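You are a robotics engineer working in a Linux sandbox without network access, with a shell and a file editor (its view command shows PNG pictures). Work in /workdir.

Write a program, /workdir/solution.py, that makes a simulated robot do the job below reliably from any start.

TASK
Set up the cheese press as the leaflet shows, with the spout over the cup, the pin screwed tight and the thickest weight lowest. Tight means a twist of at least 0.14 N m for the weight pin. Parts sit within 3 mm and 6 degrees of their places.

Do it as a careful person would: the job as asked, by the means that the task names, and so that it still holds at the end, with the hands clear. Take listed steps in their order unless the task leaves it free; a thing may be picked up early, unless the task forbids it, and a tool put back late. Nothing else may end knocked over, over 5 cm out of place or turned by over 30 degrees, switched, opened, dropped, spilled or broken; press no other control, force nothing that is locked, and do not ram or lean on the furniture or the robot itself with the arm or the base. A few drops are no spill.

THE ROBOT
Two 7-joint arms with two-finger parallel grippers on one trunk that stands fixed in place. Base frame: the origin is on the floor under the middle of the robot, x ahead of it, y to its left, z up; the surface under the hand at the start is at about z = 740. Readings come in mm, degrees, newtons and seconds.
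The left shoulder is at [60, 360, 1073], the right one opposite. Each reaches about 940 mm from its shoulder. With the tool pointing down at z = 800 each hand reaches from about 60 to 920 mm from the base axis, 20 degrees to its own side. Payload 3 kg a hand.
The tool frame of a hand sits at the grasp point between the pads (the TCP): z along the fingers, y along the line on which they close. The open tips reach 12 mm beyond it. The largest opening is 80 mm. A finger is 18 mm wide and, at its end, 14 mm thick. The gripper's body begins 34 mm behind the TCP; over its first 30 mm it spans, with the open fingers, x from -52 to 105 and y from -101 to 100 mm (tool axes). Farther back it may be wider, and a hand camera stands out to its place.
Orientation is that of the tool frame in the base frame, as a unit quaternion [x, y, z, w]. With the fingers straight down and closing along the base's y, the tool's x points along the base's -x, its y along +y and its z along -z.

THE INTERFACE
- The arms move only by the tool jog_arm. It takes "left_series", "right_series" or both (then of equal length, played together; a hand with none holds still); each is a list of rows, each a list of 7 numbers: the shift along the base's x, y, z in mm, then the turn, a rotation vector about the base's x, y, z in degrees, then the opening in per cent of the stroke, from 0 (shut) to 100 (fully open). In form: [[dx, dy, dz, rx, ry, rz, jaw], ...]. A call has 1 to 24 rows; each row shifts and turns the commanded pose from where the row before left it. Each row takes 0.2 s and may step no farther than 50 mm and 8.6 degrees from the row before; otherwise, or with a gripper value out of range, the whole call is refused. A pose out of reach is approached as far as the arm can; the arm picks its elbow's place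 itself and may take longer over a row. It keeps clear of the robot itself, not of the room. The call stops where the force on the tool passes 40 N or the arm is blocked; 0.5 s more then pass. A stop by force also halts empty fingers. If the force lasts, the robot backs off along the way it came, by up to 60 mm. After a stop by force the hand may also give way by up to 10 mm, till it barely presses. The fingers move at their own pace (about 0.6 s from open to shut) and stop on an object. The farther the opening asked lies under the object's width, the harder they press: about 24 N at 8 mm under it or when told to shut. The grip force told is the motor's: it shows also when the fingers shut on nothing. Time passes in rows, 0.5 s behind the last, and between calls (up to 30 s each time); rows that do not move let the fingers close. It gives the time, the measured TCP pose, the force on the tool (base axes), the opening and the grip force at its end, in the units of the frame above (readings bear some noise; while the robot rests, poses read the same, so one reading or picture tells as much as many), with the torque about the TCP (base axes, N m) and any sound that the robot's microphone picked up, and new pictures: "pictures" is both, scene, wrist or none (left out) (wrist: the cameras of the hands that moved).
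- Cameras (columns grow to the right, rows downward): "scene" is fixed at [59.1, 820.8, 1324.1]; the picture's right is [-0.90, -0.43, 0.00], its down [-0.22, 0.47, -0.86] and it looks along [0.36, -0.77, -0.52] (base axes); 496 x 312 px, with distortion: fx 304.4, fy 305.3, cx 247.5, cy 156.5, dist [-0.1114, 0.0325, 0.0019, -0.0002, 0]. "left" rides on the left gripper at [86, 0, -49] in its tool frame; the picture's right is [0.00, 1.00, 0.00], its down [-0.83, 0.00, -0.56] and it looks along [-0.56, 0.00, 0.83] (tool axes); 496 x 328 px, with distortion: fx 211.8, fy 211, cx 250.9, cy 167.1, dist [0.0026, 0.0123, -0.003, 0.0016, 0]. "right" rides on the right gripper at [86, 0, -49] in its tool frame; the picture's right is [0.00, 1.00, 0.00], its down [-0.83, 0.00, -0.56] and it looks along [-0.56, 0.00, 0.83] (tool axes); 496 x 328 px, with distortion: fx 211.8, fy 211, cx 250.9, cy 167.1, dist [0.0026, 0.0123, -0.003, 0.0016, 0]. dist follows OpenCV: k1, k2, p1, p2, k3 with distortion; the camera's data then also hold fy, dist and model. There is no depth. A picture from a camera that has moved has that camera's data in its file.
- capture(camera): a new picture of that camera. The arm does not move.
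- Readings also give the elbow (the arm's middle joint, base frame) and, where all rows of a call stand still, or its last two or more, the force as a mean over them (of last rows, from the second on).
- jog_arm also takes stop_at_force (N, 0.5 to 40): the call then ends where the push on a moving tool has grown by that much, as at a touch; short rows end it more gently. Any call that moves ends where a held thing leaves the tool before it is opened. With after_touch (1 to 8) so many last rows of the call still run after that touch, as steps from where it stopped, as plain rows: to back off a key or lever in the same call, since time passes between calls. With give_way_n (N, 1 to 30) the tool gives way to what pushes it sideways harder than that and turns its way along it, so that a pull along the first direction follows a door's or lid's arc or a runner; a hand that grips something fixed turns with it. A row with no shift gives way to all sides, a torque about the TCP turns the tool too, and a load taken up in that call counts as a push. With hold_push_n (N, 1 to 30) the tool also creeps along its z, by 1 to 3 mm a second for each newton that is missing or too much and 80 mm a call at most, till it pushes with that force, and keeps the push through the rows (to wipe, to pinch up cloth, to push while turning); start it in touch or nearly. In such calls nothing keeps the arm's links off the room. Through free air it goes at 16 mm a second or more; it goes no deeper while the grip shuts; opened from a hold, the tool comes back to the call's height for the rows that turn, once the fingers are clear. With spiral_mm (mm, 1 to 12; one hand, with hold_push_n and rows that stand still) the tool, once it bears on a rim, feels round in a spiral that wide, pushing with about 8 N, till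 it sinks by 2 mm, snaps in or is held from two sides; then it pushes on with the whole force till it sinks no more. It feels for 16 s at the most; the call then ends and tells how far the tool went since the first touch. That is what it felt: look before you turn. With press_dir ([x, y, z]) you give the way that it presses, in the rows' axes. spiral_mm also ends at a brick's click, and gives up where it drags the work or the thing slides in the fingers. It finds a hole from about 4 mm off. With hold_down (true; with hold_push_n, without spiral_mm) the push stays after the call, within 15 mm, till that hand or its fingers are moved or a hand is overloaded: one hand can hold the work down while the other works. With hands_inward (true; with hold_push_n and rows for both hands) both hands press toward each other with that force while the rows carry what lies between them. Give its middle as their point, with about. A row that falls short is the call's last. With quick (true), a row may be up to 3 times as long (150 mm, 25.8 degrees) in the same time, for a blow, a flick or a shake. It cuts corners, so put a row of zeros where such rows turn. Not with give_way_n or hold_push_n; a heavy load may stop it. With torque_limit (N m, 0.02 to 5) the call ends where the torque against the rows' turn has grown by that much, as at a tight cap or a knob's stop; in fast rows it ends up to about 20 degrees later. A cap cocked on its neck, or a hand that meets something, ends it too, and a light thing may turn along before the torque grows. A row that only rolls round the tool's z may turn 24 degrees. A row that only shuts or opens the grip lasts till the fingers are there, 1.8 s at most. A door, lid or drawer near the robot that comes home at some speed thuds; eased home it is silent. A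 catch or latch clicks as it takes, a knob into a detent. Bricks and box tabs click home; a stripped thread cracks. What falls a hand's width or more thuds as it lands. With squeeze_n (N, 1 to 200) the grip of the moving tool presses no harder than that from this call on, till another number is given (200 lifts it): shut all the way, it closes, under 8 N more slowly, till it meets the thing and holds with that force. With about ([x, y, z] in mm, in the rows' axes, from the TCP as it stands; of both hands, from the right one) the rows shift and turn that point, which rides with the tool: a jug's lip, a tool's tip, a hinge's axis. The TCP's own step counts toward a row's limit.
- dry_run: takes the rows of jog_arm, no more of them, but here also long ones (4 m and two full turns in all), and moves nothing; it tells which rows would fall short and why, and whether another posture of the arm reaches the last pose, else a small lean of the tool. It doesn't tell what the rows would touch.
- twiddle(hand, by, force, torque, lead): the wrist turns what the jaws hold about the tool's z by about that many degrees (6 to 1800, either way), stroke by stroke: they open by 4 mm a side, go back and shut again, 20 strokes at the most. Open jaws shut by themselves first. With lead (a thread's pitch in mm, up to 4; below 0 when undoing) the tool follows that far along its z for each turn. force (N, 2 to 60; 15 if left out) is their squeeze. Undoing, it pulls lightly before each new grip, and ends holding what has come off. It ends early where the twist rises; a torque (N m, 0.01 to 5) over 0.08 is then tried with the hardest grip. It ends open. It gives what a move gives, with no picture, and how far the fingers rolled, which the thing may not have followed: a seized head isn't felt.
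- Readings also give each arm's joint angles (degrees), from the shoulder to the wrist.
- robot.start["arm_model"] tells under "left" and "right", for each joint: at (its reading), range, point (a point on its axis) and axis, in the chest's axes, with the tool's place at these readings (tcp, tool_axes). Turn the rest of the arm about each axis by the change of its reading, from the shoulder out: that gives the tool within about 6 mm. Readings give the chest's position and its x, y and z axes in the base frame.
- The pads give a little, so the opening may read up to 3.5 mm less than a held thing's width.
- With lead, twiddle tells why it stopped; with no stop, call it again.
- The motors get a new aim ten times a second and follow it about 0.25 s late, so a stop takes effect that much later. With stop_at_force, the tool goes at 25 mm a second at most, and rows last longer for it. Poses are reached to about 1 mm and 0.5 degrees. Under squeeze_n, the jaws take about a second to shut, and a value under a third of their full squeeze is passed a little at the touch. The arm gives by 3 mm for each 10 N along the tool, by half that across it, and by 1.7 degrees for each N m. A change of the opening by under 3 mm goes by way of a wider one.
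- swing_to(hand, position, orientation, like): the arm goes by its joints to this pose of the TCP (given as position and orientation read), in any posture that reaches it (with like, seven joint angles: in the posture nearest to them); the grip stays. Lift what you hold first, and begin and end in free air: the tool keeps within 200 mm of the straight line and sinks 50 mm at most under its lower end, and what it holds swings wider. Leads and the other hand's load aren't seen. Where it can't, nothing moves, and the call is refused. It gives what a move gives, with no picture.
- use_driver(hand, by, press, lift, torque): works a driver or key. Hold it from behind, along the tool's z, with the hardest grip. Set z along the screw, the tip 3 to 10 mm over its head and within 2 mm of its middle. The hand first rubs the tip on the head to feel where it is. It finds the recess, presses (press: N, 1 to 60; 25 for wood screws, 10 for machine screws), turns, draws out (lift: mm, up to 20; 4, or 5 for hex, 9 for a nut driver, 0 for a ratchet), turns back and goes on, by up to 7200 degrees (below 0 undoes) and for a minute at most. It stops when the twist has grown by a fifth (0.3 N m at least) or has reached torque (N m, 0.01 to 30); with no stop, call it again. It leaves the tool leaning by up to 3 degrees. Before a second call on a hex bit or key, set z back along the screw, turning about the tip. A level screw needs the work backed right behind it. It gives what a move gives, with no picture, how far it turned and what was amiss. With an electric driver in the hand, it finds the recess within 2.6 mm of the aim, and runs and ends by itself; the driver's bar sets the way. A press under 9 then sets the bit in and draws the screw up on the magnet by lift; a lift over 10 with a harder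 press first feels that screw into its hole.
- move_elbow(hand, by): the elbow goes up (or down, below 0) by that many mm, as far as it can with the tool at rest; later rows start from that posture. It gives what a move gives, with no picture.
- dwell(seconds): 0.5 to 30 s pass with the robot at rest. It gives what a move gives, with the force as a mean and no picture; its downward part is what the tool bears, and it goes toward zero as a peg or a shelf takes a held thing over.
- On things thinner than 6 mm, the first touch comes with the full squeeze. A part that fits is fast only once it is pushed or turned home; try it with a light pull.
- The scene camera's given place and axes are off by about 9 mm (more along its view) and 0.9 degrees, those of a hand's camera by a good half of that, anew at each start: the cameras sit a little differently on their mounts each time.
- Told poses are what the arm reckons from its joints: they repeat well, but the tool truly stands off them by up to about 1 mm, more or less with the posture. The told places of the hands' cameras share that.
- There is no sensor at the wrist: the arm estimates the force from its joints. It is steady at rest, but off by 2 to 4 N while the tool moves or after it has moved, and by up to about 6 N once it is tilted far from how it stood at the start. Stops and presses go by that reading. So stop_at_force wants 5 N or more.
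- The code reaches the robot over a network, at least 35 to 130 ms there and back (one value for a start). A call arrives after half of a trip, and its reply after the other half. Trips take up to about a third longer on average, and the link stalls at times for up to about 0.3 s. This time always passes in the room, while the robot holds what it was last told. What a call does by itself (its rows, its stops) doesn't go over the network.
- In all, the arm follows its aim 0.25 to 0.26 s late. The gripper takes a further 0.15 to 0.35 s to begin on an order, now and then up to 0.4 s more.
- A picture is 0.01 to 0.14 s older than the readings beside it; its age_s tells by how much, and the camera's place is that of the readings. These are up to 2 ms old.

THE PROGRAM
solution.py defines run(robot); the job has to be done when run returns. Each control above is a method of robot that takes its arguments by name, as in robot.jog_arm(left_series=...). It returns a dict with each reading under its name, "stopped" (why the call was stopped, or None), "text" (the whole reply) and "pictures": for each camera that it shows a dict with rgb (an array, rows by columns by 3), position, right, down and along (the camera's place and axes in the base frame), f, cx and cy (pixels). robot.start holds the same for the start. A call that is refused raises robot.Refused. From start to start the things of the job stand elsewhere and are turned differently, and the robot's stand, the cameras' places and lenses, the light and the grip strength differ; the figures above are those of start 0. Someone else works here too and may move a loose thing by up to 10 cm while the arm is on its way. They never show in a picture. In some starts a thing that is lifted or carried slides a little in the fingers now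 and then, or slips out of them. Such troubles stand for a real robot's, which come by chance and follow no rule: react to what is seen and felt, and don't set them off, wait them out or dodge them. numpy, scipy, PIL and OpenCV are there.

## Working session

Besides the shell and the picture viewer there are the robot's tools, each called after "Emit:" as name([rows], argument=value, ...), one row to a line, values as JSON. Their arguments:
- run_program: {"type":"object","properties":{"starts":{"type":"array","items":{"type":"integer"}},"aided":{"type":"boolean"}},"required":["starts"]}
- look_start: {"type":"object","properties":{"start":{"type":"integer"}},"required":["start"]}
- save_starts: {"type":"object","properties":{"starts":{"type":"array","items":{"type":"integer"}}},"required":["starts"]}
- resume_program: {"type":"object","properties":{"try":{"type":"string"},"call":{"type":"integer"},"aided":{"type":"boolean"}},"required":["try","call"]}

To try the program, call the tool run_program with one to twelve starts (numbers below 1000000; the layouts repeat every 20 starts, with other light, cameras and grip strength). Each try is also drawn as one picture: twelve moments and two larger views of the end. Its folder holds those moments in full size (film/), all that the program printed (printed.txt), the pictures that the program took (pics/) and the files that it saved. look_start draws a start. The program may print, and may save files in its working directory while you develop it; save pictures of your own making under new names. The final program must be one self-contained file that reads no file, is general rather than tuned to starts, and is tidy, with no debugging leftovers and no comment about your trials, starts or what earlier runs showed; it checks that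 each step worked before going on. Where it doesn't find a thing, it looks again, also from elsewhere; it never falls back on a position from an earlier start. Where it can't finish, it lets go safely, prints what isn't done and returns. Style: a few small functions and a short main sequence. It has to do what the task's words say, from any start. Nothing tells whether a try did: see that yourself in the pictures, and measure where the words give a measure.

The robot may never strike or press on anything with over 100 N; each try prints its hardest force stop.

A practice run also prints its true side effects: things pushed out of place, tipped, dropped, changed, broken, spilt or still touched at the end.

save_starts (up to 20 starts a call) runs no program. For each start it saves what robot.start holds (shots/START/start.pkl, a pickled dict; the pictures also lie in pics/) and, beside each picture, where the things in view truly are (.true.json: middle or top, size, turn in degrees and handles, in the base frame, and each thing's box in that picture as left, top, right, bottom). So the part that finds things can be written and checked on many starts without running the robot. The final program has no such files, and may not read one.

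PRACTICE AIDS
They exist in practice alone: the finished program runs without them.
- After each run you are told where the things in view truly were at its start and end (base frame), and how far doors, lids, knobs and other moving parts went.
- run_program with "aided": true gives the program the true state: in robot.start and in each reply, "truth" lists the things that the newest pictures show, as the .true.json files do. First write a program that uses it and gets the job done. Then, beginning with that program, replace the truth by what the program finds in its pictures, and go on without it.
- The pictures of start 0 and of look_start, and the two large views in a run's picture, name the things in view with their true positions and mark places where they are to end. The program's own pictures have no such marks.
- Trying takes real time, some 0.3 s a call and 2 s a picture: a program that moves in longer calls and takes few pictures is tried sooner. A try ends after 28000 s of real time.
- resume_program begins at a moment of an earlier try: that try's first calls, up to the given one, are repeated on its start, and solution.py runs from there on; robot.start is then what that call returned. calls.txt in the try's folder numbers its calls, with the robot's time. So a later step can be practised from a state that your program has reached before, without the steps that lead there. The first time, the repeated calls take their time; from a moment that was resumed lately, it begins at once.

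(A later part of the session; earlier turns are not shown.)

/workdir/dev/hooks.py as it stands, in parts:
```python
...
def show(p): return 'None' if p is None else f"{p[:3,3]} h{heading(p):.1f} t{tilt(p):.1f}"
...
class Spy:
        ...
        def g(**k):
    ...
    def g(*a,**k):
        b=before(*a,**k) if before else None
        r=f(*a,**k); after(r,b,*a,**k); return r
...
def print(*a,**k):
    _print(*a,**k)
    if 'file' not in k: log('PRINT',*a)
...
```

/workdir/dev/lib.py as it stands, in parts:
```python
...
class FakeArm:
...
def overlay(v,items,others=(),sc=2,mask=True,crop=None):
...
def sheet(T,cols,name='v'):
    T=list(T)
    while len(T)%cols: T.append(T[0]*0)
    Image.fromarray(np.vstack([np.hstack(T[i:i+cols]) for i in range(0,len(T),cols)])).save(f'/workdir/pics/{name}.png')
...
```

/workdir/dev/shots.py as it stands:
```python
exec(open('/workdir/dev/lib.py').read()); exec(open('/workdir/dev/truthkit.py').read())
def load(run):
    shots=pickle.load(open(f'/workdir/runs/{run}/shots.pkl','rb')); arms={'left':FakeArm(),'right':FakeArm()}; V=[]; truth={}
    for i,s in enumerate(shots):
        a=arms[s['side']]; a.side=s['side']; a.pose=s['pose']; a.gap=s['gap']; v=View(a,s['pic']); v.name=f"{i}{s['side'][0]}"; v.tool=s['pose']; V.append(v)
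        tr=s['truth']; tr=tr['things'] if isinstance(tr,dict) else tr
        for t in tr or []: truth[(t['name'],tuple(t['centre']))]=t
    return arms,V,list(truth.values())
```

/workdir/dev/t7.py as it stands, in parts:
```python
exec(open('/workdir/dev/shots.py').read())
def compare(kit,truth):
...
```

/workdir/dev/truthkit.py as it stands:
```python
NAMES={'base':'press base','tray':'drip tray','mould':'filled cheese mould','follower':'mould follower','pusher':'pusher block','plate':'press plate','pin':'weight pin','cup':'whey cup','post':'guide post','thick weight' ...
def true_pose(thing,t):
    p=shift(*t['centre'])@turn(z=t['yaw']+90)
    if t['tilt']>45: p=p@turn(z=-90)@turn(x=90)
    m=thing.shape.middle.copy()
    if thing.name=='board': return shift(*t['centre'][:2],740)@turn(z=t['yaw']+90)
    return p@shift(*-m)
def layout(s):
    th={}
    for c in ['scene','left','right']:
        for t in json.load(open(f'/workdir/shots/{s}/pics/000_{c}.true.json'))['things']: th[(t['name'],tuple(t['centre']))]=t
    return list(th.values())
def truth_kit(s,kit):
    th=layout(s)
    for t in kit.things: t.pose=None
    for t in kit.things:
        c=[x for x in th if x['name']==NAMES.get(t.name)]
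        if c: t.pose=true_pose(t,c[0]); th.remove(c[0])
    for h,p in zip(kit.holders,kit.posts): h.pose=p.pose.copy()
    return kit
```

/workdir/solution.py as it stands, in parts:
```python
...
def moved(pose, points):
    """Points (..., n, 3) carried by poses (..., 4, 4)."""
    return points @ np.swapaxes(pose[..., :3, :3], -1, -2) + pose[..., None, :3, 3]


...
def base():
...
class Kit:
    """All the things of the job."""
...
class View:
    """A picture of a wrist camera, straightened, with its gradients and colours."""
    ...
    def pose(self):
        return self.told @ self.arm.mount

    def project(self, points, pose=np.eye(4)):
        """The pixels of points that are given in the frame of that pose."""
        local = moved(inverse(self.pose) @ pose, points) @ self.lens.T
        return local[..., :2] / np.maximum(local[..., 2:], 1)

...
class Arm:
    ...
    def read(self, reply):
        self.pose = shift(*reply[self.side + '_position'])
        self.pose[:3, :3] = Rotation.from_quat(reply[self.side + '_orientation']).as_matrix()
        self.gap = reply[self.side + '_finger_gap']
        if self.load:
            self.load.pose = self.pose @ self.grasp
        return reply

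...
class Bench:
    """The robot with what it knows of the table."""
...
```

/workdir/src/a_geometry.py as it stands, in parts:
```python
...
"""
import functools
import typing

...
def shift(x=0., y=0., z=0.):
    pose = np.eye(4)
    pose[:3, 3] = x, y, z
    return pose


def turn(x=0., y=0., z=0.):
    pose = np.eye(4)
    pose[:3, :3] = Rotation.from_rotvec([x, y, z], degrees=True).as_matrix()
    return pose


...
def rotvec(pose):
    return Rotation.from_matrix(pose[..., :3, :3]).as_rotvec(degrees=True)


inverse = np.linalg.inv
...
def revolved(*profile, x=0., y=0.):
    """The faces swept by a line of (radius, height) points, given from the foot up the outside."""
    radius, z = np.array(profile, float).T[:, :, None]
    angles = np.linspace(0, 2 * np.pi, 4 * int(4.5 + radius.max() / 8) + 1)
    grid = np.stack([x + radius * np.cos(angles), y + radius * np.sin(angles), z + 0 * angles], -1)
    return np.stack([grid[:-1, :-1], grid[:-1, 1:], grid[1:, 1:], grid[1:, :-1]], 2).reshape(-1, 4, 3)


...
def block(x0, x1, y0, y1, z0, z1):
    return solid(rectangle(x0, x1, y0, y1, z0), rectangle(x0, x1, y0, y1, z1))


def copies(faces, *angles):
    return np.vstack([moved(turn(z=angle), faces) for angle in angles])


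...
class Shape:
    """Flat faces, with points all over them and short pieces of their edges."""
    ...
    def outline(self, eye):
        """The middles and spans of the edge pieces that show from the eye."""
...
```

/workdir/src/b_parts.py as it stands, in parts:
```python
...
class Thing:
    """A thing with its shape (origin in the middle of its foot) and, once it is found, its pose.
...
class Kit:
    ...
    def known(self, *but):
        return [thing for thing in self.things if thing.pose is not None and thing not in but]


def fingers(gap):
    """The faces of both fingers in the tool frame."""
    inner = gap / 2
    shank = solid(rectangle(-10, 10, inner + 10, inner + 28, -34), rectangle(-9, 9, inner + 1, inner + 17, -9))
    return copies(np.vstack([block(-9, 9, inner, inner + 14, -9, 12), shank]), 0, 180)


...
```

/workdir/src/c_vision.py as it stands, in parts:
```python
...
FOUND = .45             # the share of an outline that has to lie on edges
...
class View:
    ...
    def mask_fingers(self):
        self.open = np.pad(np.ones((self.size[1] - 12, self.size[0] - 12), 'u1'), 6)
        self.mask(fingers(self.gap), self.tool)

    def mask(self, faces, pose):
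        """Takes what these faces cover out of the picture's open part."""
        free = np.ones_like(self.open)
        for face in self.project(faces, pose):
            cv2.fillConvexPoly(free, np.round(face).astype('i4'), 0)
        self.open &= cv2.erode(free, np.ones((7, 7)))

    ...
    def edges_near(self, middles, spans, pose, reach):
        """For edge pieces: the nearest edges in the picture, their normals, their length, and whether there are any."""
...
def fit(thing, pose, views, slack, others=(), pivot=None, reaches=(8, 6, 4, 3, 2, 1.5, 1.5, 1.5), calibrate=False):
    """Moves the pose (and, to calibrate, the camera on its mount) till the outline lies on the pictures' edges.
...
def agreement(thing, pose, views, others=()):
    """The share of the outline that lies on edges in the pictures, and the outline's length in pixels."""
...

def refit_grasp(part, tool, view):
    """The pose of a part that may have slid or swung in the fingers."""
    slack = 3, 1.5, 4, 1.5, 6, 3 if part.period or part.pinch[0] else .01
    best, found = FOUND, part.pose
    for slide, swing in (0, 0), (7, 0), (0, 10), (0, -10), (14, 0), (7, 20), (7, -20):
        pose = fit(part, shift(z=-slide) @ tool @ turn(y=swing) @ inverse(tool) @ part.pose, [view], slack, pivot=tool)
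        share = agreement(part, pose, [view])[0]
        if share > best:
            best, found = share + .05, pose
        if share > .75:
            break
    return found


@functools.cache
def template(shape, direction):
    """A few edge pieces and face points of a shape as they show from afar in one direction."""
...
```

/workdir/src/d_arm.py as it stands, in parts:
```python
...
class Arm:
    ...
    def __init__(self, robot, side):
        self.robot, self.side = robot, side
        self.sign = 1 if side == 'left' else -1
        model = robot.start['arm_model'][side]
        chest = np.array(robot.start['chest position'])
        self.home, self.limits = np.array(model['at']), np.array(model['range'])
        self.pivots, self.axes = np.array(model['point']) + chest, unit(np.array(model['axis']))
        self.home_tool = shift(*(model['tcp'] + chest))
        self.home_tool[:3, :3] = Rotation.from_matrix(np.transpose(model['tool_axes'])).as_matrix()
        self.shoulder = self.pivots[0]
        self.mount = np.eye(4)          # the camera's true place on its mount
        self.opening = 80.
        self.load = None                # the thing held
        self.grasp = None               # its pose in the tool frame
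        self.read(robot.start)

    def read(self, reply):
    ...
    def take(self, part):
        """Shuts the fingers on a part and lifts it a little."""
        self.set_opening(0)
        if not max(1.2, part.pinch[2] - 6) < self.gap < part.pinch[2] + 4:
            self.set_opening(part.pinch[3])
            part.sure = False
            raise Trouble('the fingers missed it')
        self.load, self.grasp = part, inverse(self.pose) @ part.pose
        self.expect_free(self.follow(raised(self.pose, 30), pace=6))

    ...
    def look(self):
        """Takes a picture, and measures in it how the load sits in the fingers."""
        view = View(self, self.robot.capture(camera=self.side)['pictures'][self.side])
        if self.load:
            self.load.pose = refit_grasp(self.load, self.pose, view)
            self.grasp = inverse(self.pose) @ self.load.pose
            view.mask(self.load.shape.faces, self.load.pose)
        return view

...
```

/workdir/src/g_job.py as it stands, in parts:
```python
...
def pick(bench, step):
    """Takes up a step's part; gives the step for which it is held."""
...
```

```bash
cd /workdir; stat -c '%y %n' runs/012_start*/shots.pkl runs/012_start*/pics/011_left.png runs/012_start*/film.png runs/012_start*/solution.py runs/013_start18/state_42.pkl runs/013_start18/log.txt; grep -h twiddle runs/013_start18/log.txt | cut -c150-; grep -h spiral runs/013_start18/log.txt | cut -c200-
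cat > dev/replay.py <<'EOF'
exec(open('/workdir/dev/shots.py').read())
def shots_of(run): return pickle.load(open(f'/workdir/runs/{run}/shots.pkl','rb'))
def scene(shots,i,mounts=None):
    """bench, view for shot i with the state just after the picture"""
    s=shots[i]; B=Bench.__new__(Bench); B.kit=kit=Kit(); st=s['state']
    for t,(p,u) in zip(kit.things,st['things']): t.pose,t.sure=p,u
    B.press=[kit.things[k] for k in st['press']]
    a=FakeArm(); a.mount=(mounts or st['mounts'])[s['side']=='left']; a.pose=s['pose']; a.gap=s['gap']; a.load=kit.things[s['load']] if s['load'] is not None else None; a.side=s['side']; B.arms=[a]
    v=View(a,s['pic']); v.name=f"#{i}{s['side'][0]}"; v.truth=s['truth']; return B,v
def zoom(v,items,point,half=45,sc=5,others=(),plain=False):
    c=v.project(np.array([point],float))[0]; im=overlay(v,[] if plain else items,others,sc=sc,mask=False)
    H,W=im.shape[:2]; x,y=int(W-(c[0]+.5)*sc),int(H-(c[1]+.5)*sc); h=half*sc
    im=np.pad(im,((2*h,2*h),(2*h,2*h),(0,0)))[y+h:y+3*h,x+h:x+3*h].copy(); cv2.putText(im,v.name,(3,12),0,.45,(255,255,0)); return im
EOF
cat > /tmp/q.py <<'EOF'
exec(open('/workdir/dev/replay.py').read())
S=shots_of('013_start18'); T=[]
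for i in (25,26,28,30):
    B,v=scene(S,i); p=B.arms[0].load; it=[(p,p.pose),(B.kit.base,B.kit.base.pose)]
    T+=[zoom(v,it,p.pose[:3,3]-[0,0,5],25,8,plain=True),zoom(v,it,p.pose[:3,3]-[0,0,5],25,8),zoom(v,it,moved(p.pose,np.array([[0,0,165]]))[0],40,5,plain=True),zoom(v,it,moved(p.pose,np.array([[0,0,165]]))[0],40,5)]
sheet(T,4)
EOF
python3 /tmp/q.py
```

```text
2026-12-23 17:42:29.291514221 +0000 runs/012_start1/shots.pkl
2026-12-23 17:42:34.892870130 +0000 runs/012_start8/shots.pkl
1970-01-01 00:00:00.000000000 +0000 runs/012_start1/pics/011_left.png
1970-01-01 00:00:00.000000000 +0000 runs/012_start8/pics/011_left.png
1970-01-01 00:00:00.000000000 +0000 runs/012_start1/film.png
1970-01-01 00:00:00.000000000 +0000 runs/012_start8/film.png
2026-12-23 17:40:03.597862787 +0000 runs/012_start1/solution.py
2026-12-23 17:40:03.952347846 +0000 runs/012_start8/solution.py
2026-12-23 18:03:26.490839459 +0000 runs/013_start18/state_42.pkl
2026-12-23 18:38:06.701751488 +0000 runs/013_start18/log.txt
 T [-0.16, 0.15, 0.14] gap 37.4 fingers rolled: 1000.0 | strokes: 7
T [-0.13, 0.34, 0.01] gap 36.3 fingers rolled: 900.0 | strokes: 6
ked for [632.6, -10.1, 977.7] F [0.8, 2.9, 2.0] T [-0.36, 0.09, 0.07] gap 36.5 fingers rolled: 267.0 | strokes: 4 | stopped: the twist at the wrist rose to the torque asked for
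the tool's z of: [120.0, -230.0] | the right tool went since the first touch: [0.3, 0.4, -1.3]
t the tool's z of: [120.0, -230.0] | the right tool went since the first touch: [-0.2, 0.2, -1.4]
the tool's z of: [120.0, -240.0] | the right tool went since the first touch: [0.7, 0.4, -1.3]
```

View /workdir/pics/v.png

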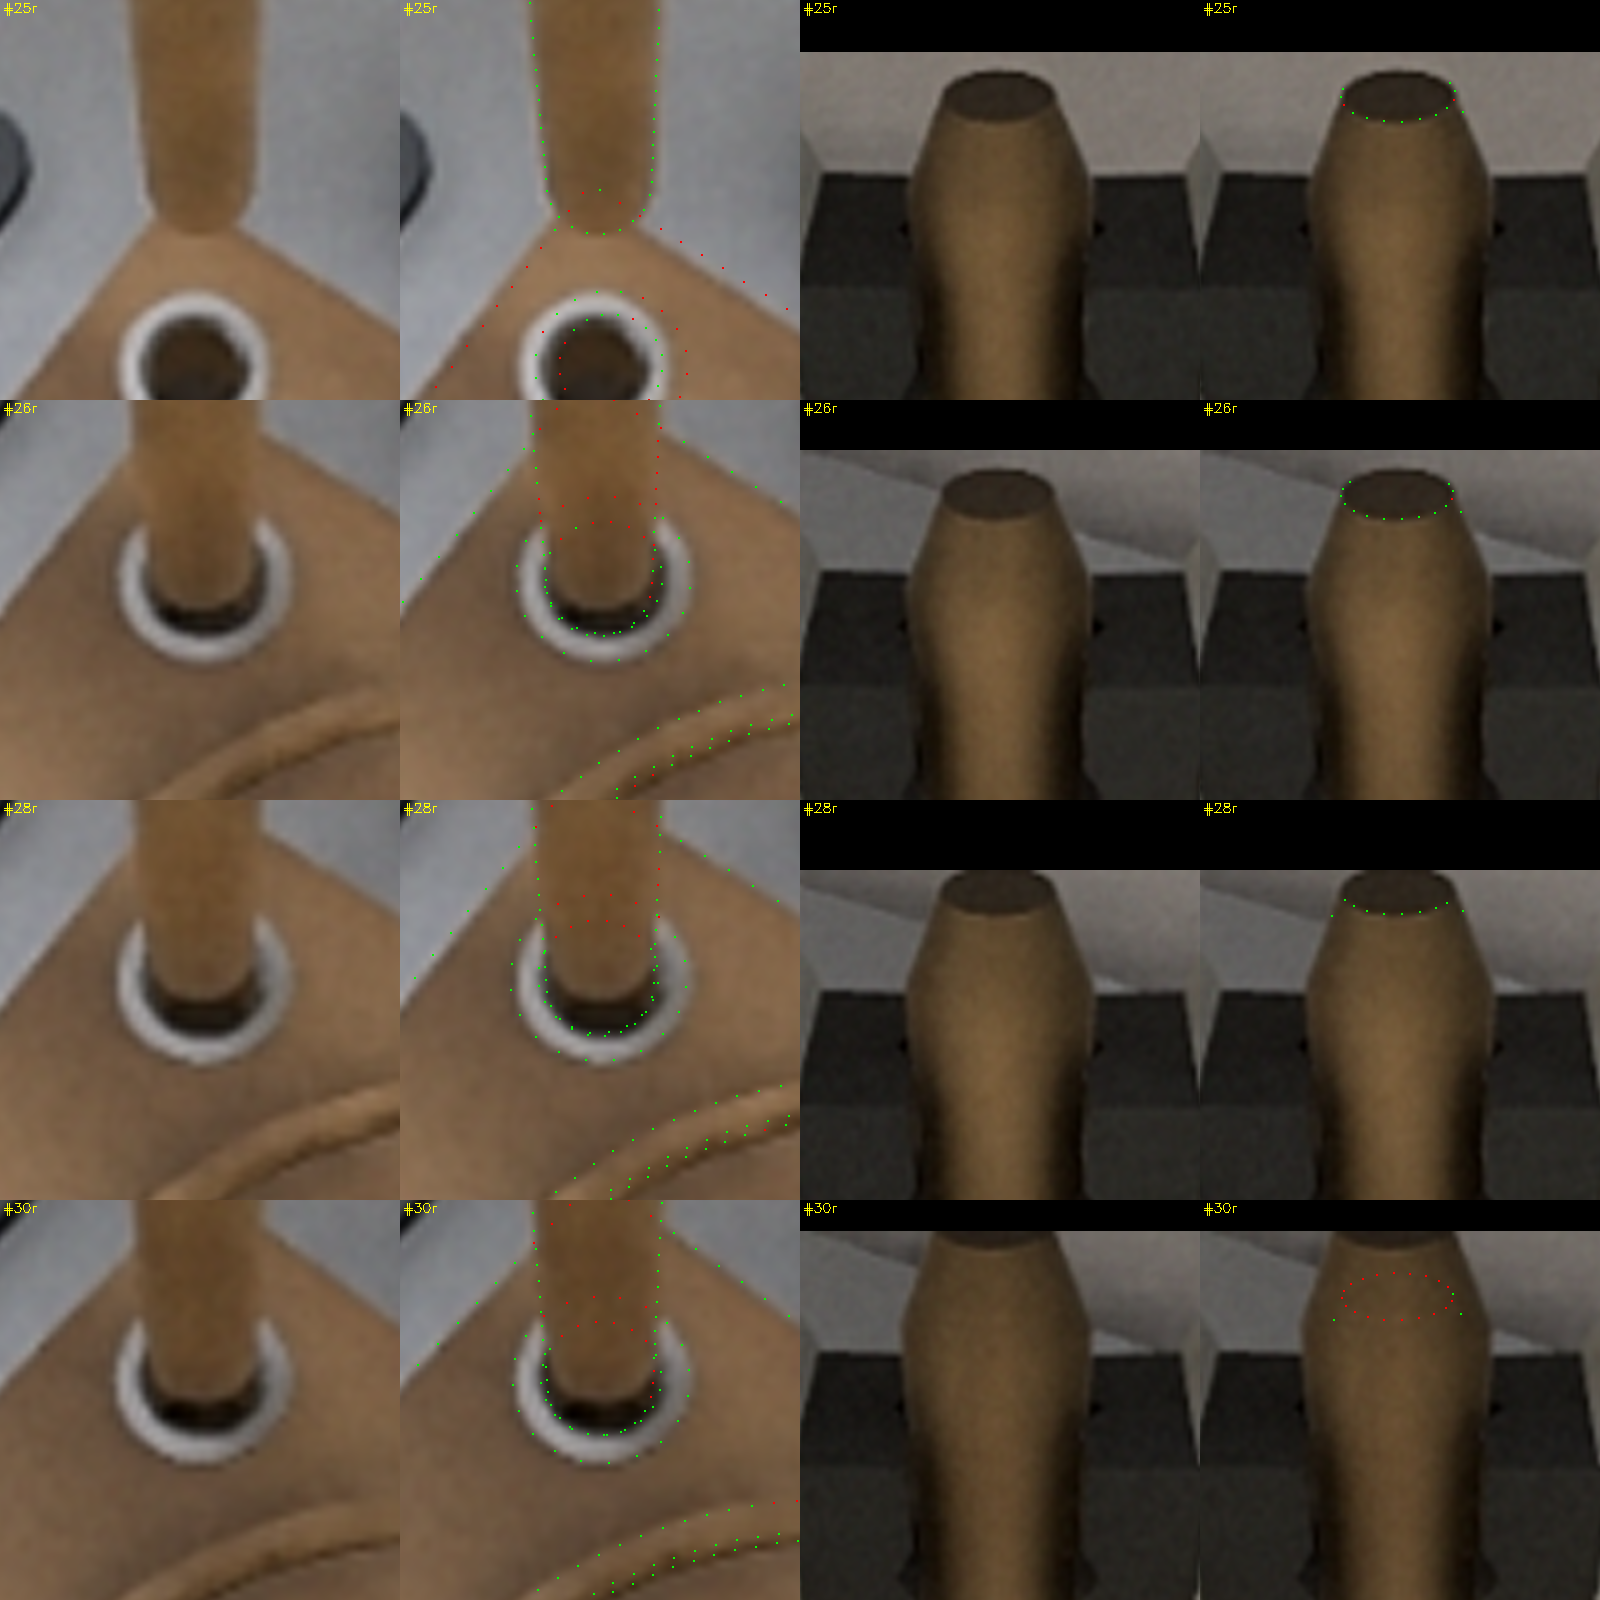

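```bash
cd /workdir; cat > /tmp/q.py <<'EOF'
exec(open('/workdir/dev/replay.py').read())
S=shots_of('013_start18'); T=[]
for i in (20,60,61,73,74,79):
    B,v=scene(S,i); p=B.arms[0].load; it=[(p,p.pose)]
    T+=[overlay(v,it,sc=2)]
sheet(T,2)
EOF
python3 /tmp/q.py
```

```text
(no output)
```

View /workdir/pics/v.png

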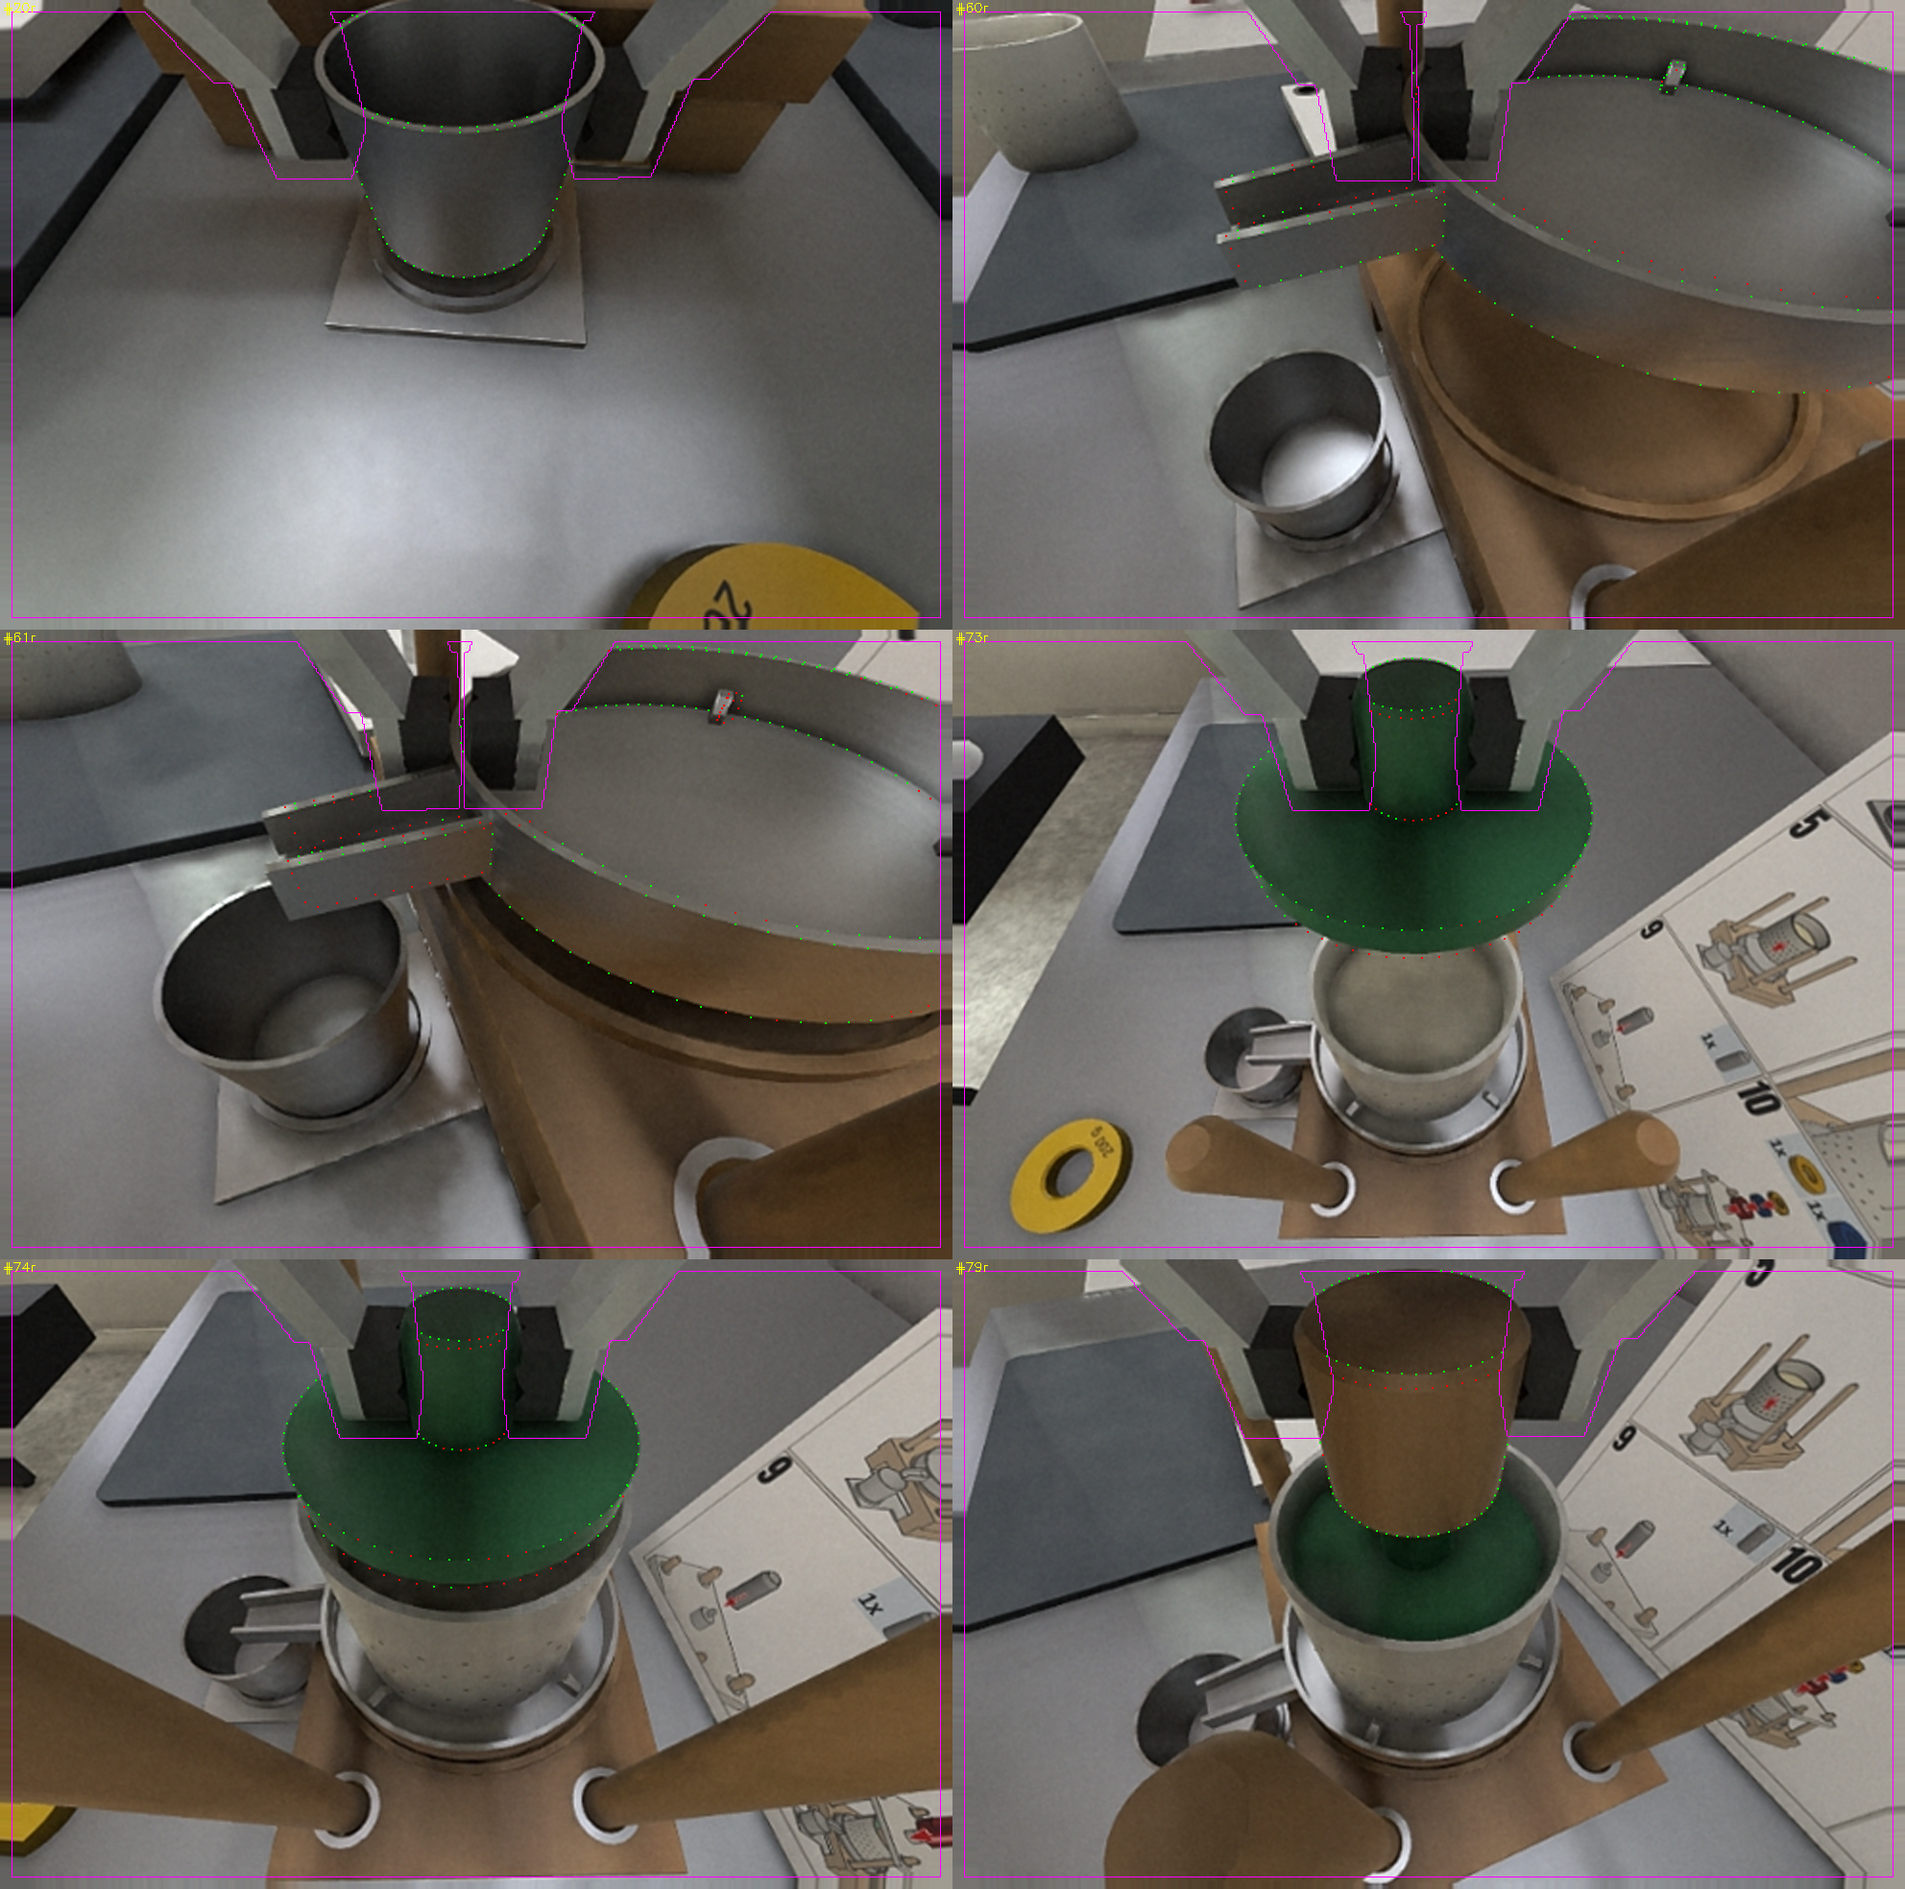

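```bash
cd /workdir; cat > /tmp/q.py <<'EOF'
exec(open('/workdir/dev/replay.py').read())
S=shots_of('013_start18'); R=(12,12,8,6,4,3,2,1.5,1.5)
def cal(ids,tag):
    arm=FakeArm(); vs=[]
    for i in ids:
        B,v=scene(S,i,S[20]['state']['mounts'])
        if B.arms[0].load: l=B.arms[0].load; v.mask(l.shape.faces,l.pose)
        for o in B.kit.known(B.kit.base):
            if o.name not in('board','leaflet') and o in B.press: v.mask(o.shape.faces,o.pose)
        v.arm=arm; vs.append(v)
    b=B.kit.base; p=fit(b,shift(634,-9.5,740)@turn(z=-2),vs,[10,10,1,.05,.05,5],reaches=R,calibrate=True)
    print(tag,show(p),arm.mount[:3,3],rotvec(arm.mount),[round(float(agreement(b,p,[v])[0]),2) for v in vs])
    print('    ',[ (fit(b,p,[v],[4,4,1.5,.05,.05,2])-p)[:3,3].round(1).tolist() for v in vs]); return arm.mount
print([(i,s['side'][0]) for i,s in enumerate(S[:16])])
cal(range(8,12),'right 4')
cal([4,5,6,7,8,9,10,11],'right +overview')
mr=cal([5,6,8,9,10,11,18,19,20,21,25,26,31,35,37,38,52,54,55,59,61],'right all')
cal(range(12,16),'left 4')
cal([0,1,2,3,12,13,14,15],'left +overview')
ml=cal([1,2,12,13,14,15,39,40,41,45,46,47,48,66,86,90,91],'left all')
pickle.dump([mr,ml],open('/tmp/m13.pkl','wb'))
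EOF
python3 /tmp/q.py
```

```text
[(0, 'l'), (1, 'l'), (2, 'l'), (3, 'l'), (4, 'r'), (5, 'r'), (6, 'r'), (7, 'r'), (8, 'r'), (9, 'r'), (10, 'r'), (11, 'r'), (12, 'l'), (13, 'l'), (14, 'l'), (15, 'l')]
right 4 [633.77  -9.63 740.06] h-3.0 t0.0 [-1.82 -0.28  3.28] [0.29 0.18 0.14] [0.96, 0.95, 0.92, 0.94]
     [[-0.2, -0.2, -0.0], [-0.1, 0.0, 0.3], [0.0, 0.3, 0.4], [0.3, -0.2, 0.3]]
right +overview [633.82  -9.66 740.02] h-2.5 t0.0 [-2.54 -1.15  2.93] [ 0.14  0.33 -0.33] [0.64, 0.83, 0.87, 0.0, 0.96, 0.95, 0.93, 0.94]
     [[-0.2, 0.3, -0.2], [-0.4, 0.0, 0.1], [0.3, -0.1, 0.2], [0.0, -0.0, -0.0], [-0.2, -0.1, 0.2], [-0.2, -0.0, 0.6], [0.0, 0.3, 0.7], [0.3, -0.1, 0.6]]
right all [634.03  -9.84 739.33] h-2.3 t0.1 [-2.39 -1.66  3.24] [ 0.1   0.27 -0.43] [0.84, 0.88, 0.96, 0.95, 0.93, 0.93, 0.88, 0.88, 0.75, 0.75, 0.95, 0.94, 0.9, 0.96, 0.95, 0.94, 0.87, 0.84, 0.84, 0.94, 0.75]
     [[-0.4, 0.6, 0.2], [-0.3, -0.2, 0.0], [-0.7, 0.1, 0.5], [-0.4, -0.0, 0.8], [-0.0, 0.5, 0.8], [0.1, 0.3, 0.7], [0.4, 0.4, -0.3], [0.0, 0.4, -0.0], [0.4, 0.4, -0.3], [0.4, 0.1, -0.3], [0.3, 0.2, -0.1], [-0.1, 0.3, -0.1], [0.1, 0.2, 0.1], [0.0, -0.2, 0.3], [-0.1, -0.2, 0.3], [0.2, -0.5, 0.3], [0.0, -0.3, 0.2], [-0.1, 0.0, -0.0], [-0.1, -0.1, 0.2], [-0.2, 0.0, 0.2], [-0.1, -0.1, 0.0]]
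left 4 [633.75  -9.03 739.99] h-2.1 t0.0 [ 0.01  0.17 -1.07] [-0.07 -0.07  0.05] [0.94, 0.95, 0.94, 0.93]
     [[-0.2, -0.1, -0.0], [0.2, -0.1, 0.1], [0.1, -0.1, -0.1], [0.1, 0.3, 0.5]]
left +overview [633.8   -8.98 740.03] h-2.4 t0.0 [-0.1  -1.25 -1.75] [-0.31 -0.07  0.35] [0.68, 0.87, 0.88, 0.0, 0.94, 0.95, 0.94, 0.94]
     [[-0.5, -0.2, -0.0], [-0.3, 1.2, -0.1], [0.3, 0.0, -0.3], [0.0, 0.0, -0.0], [-0.3, -0.2, 0.4], [0.0, -0.1, 0.5], [0.1, 0.1, 0.4], [0.2, 0.3, 0.9]]
left all [633.75  -8.91 739.73] h-2.5 t0.0 [-0.94 -1.38 -1.83] [-0.33  0.02  0.54] [0.87, 0.88, 0.94, 0.95, 0.94, 0.94, 0.93, 0.87, 0.9, 0.87, 0.87, 0.88, 0.79, 0.87, 0.9, 0.91, 0.9]
     [[-0.4, -0.0, 0.1], [-0.1, -0.0, -0.5], [-0.2, -0.4, 0.7], [-0.0, -0.3, 0.7], [-0.1, 0.1, 0.6], [0.3, 0.3, 1.1], [0.3, 0.2, 0.8], [0.1, -0.1, 0.2], [0.2, 0.1, -0.0], [0.1, 0.3, -0.3], [0.3, 0.1, -0.3], [0.3, -0.2, -0.0], [0.4, -0.1, -0.1], [-0.1, -0.0, -0.0], [-0.3, -0.5, -0.0], [-0.7, -0.4, -0.1], [-0.6, -0.2, -0.2]]
```

```bash
cd /workdir; python3 - <<'EOF'
def sub(f,a,b,n=1):
    s=open(f).read(); assert s.count(a)>=1,(f,a); open(f,'w').write(s.replace(a,b) if n==0 else s.replace(a,b,n))
sub('src/a_geometry.py','import functools\n','import copy\nimport functools\n')
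f='src/c_vision.py'
sub(f,"""        self.open = np.pad(np.ones((self.size[1] - 12, self.size[0] - 12), 'u1'), 6)
        self.mask(fingers(self.gap), self.tool)
""","""        self.frame = np.pad(np.ones((self.size[1] - 8, self.size[0] - 8), 'u1'), 4)
        self.open = self.frame.copy()
        self.mask(fingers(self.gap), self.tool)

    def from_tool(self):
        \"\"\"The same picture in the tool frame, where a load stands still from one picture to the next.\"\"\"
        view = copy.copy(self)
        view.told, view.open = inverse(self.tool) @ self.told, self.frame
        return view
""")
s=open(f).read(); a=s.index('def refit_grasp'); b=s.index('@functools.cache\ndef template')
open(f,'w').write(s[:a]+'''def refit_grasp(part, grasp, views):
    """The pose in the tool frame of a part that may have slid or swung, and the pictures that still hold for it."""
    hand = Thing('fingers', Shape(fingers(views[-1].gap - 1)))
    hand.pose = np.eye(4)
    slack = 3, 1.5, 4, 1.5, 6, 3 if part.period or part.pinch[0] else .01

    def trial(start, views):
        pose = fit(part, start, views, slack, [hand], pivot=hand.pose)
        return agreement(part, pose, views[-1:], [hand])[0], pose

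    best, found = trial(grasp, views)
    for slide, swing in (0, 0), (7, 0), (0, 10), (0, -10), (-7, 0), (14, 0), (7, 20), (7, -20):
        share, pose = trial(turn(y=swing) @ grasp @ shift(z=-slide), views[-1:])
        if share > best + .08:
            best, found, views = share, pose, views[-1:]
        if best > .8:
            break
    return (found, views) if best > FOUND else (grasp, [])


'''+s[b:])
f='src/d_arm.py'
sub(f,"""            self.load.pose = refit_grasp(self.load, self.pose, view)
            self.grasp = inverse(self.pose) @ self.load.pose
""","""            self.grasp, self.grasp_views = refit_grasp(self.load, self.grasp, self.grasp_views[-2:] + [view.from_tool()])
            self.load.pose = self.pose @ self.grasp
""")
sub(f,"        self.read(robot.start)\n","        self.grasp_views = []           # the pictures that show this pose\n        self.read(robot.start)\n")
sub(f,"        self.load, self.grasp = part, inverse(self.pose) @ part.pose\n","        self.load, self.grasp, self.grasp_views = part, inverse(self.pose) @ part.pose, []\n")
EOF
cat > dev/tune.py <<'EOF'
exec(open('/workdir/dev/replay.py').read())
def group(S,ids,pick,mounts=None):
    """(views, pose, others, slack) for shots that show the thing at one pose"""
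    vs=[]
    for i in ids:
        B,v=scene(S,i,mounts); t=pick(B.kit); l=B.arms[0].load
        if l is t:
            h=Thing('f',Shape(fingers(v.gap-1))); h.pose=np.eye(4); vs.append(v.from_tool()); pose=inverse(v.tool)@t.pose; others=[h]
        else:
            if l: v.mask(l.shape.faces,l.pose)
            vs.append(v); pose=t.pose; others=[o for o in B.kit.known(t,l) if o.name not in('board','leaflet')]
    return [vs,pose,others,(3,3,2,2,2,3) if l is t else (3,3,2,.3,.3,3)]
def cost(t,G):
    c=0;n=0
    for vs,pose,others,_ in G:
      for v in vs:
        m,s=v.outline(t,pose,others)
        if not len(m): continue
        px,nr,sz,ok=v.edges_near(m,s,pose,2); e=((v.project(m,pose)-px)*nr).sum(1)
        c+=(sz*np.where(ok,e**2/(e**2+.7**2),1)).sum(); n+=sz.sum()
    return c/n
def refit(t,G,reaches=(2,1.5)): return [[vs,fit(t,p,vs,sl,o,reaches=reaches),o,sl] for vs,p,o,sl in G]
def tune(name,build,x,G,steps=(1,.5,.25),fixed=()):
    x=dict(x); t=Thing(name,build(**x)); G=refit(t,G,(8,6,4,3,2,1.5)); best=c0=cost(t,G)
    for st in steps:
        for k in x:
            if k in fixed: continue
            for sg in(1,-1):
                for n in range(4):
                    y=dict(x); y[k]=round(y[k]+sg*st,2); u=Thing(name,build(**y)); G2=refit(u,G,(3,2)); c=cost(u,G2)
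                    if c<best-2e-4: best,x,t,G=c,y,u,G2
                    else: break
                if n: break
    print(name,round(c0,3),round(best,3),x,[show(g[1]) for g in G],flush=True); return t,G
def draw(t,G,name='v',which=None,sc=2):
    sheet([overlay(v,[(t,p)],o,sc=sc,mask=False) for vs,p,o,_ in G for v in vs[-1:]],2,name)
EOF
cat > /tmp/q.py <<'EOF'
exec(open('/workdir/dev/tune.py').read())
S=shots_of('013_start18'); M=pickle.load(open('/tmp/m13.pkl','rb'))
if sys.argv[1]=='a':
    pk=lambda k:k.tray
    G=[group(S,ids,pk,M) for ids in ([57,58],[59],[60,61],[62])]
    def b(r0,r1,ri1,ri0,h,f,sx,sw,st,s0,s1,l0,lz,lw):
        return Shape(revolved((0, 0), (r0, 0), (r1, h), (ri1, h), (ri0, f), (0, f)),
                  block(sx+3, -59, -sw, sw, s0, 6), block(sx, -59, sw, sw+st, s0, s1),
                  block(sx, -59, -sw-st, -sw, s0, s1), copies(block(l0, 56, -lw, lw, f, lz), 45, 135, 225, 315))
    t,G=tune('tray',b,dict(h=19,r0=60,r1=60,ri1=57.8,ri0=57.8,f=3.5,sx=-96,sw=7.5,st=2,s0=3.5,s1=14.5,l0=49,lz=10,lw=2),G); draw(t,G,'v1')
else:
    pk=lambda k:k.follower
    G1=[group(S,ids,pk,M) for ids in ([71,72],[73,74])]
    t,G1=tune('follower',lambda r0,r1,h,k,H,c:Shape(revolved((0,0),(r0,0),(r1,h),(k,h),(k,H-c),(k-c,H),(0,H))),dict(r0=42,r1=42,h=10,k=11.5,H=34,c=1),G1,fixed=['H'])
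    T=[overlay(v,[(t,p)],o,sc=2,mask=False) for vs,p,o,_ in G1 for v in vs[-1:]]
    G1=[group(S,ids,lambda k:k.cup,M) for ids in ([17],[18,19,20],[21])]
    t,G1=tune('cup',lambda r0,r1,h,w:Shape(revolved((0,0),(r0,0),(r1,h),(r1-w,h),(r0-w,1.5),(0,1.5))),dict(r0=23.8,r1=26.7,h=42,w=1.3),G1,(.5,.25,.1),fixed=['h'])
    T+=[overlay(v,[(t,p)],o,sc=2,mask=False) for vs,p,o,_ in G1[:2] for v in vs[-1:]]
    G1=[group(S,ids,lambda k:k.mould,M) for ids in ([64,65],[66,67,68],[69],[73,74])]
    t,G1=tune('mould',lambda r0,r1,h,ri,c:Shape(revolved((0,0),(r0,0),(r1,h),(ri,h),(ri,c),(0,c))),dict(r0=46,r1=46,h=80,ri=43.2,c=54),G1,(.5,.25,.1),fixed=['h'])
    T+=[overlay(v,[(t,p)],o,sc=2,mask=False) for vs,p,o,_ in G1[:2] for v in vs[-1:]]
    sheet(T,2,'v2')
EOF
export OMP_NUM_THREADS=1; time (python3 /tmp/q.py a & python3 /tmp/q.py b; wait)
```

```text
follower 0.432 0.375 {'r0': 41.25, 'r1': 42, 'h': 10, 'k': 11.5, 'H': 34, 'c': 1} ['[ 404.08 -195.8   747.22] h0.1 t0.1', '[ 0.17  0.2  26.18] h25.2 t179.9']
cup 0.366 0.242 {'r0': 23.45, 'r1': 27.55, 'h': 42, 'w': 1.55} ['[ 768.93 -471.69  737.83] h0.9 t0.2', '[-0.67  0.4  33.87] h-8.3 t179.5', '[532.34  -5.37 740.65] h14.1 t0.2']
tray 0.418 0.353 {'h': 19, 'r0': 59, 'r1': 60, 'ri1': 57.8, 'ri0': 57.3, 'f': 3.5, 'sx': -96, 'sw': 7.0, 'st': 2.5, 's0': 3.75, 's1': 15.0, 'l0': 50.5, 'lz': 10, 'lw': 2} ['[487.98 181.93 748.38] h0.5 t0.1', '[  2.76 -57.47  18.59] h67.7 t170.0', '[  1.98 -57.33  20.62] h69.6 t173.9', '[633.06 -10.81 790.69] h-3.5 t0.0']
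mould 0.337 0.309 {'r0': 45.5, 'r1': 46, 'h': 80, 'ri': 43.35, 'c': 52.9} ['[401.99 330.59 748.71] h-0.3 t0.2', '[ 0.84 43.05 71.19] h47.0 t179.3', '[632.    -7.94 794.39] h-158.1 t0.1', '[631.8  -10.24 793.12] h-159.7 t0.3']
real	0m19.338s
user	0m34.417s
sys	0m0.500s
```

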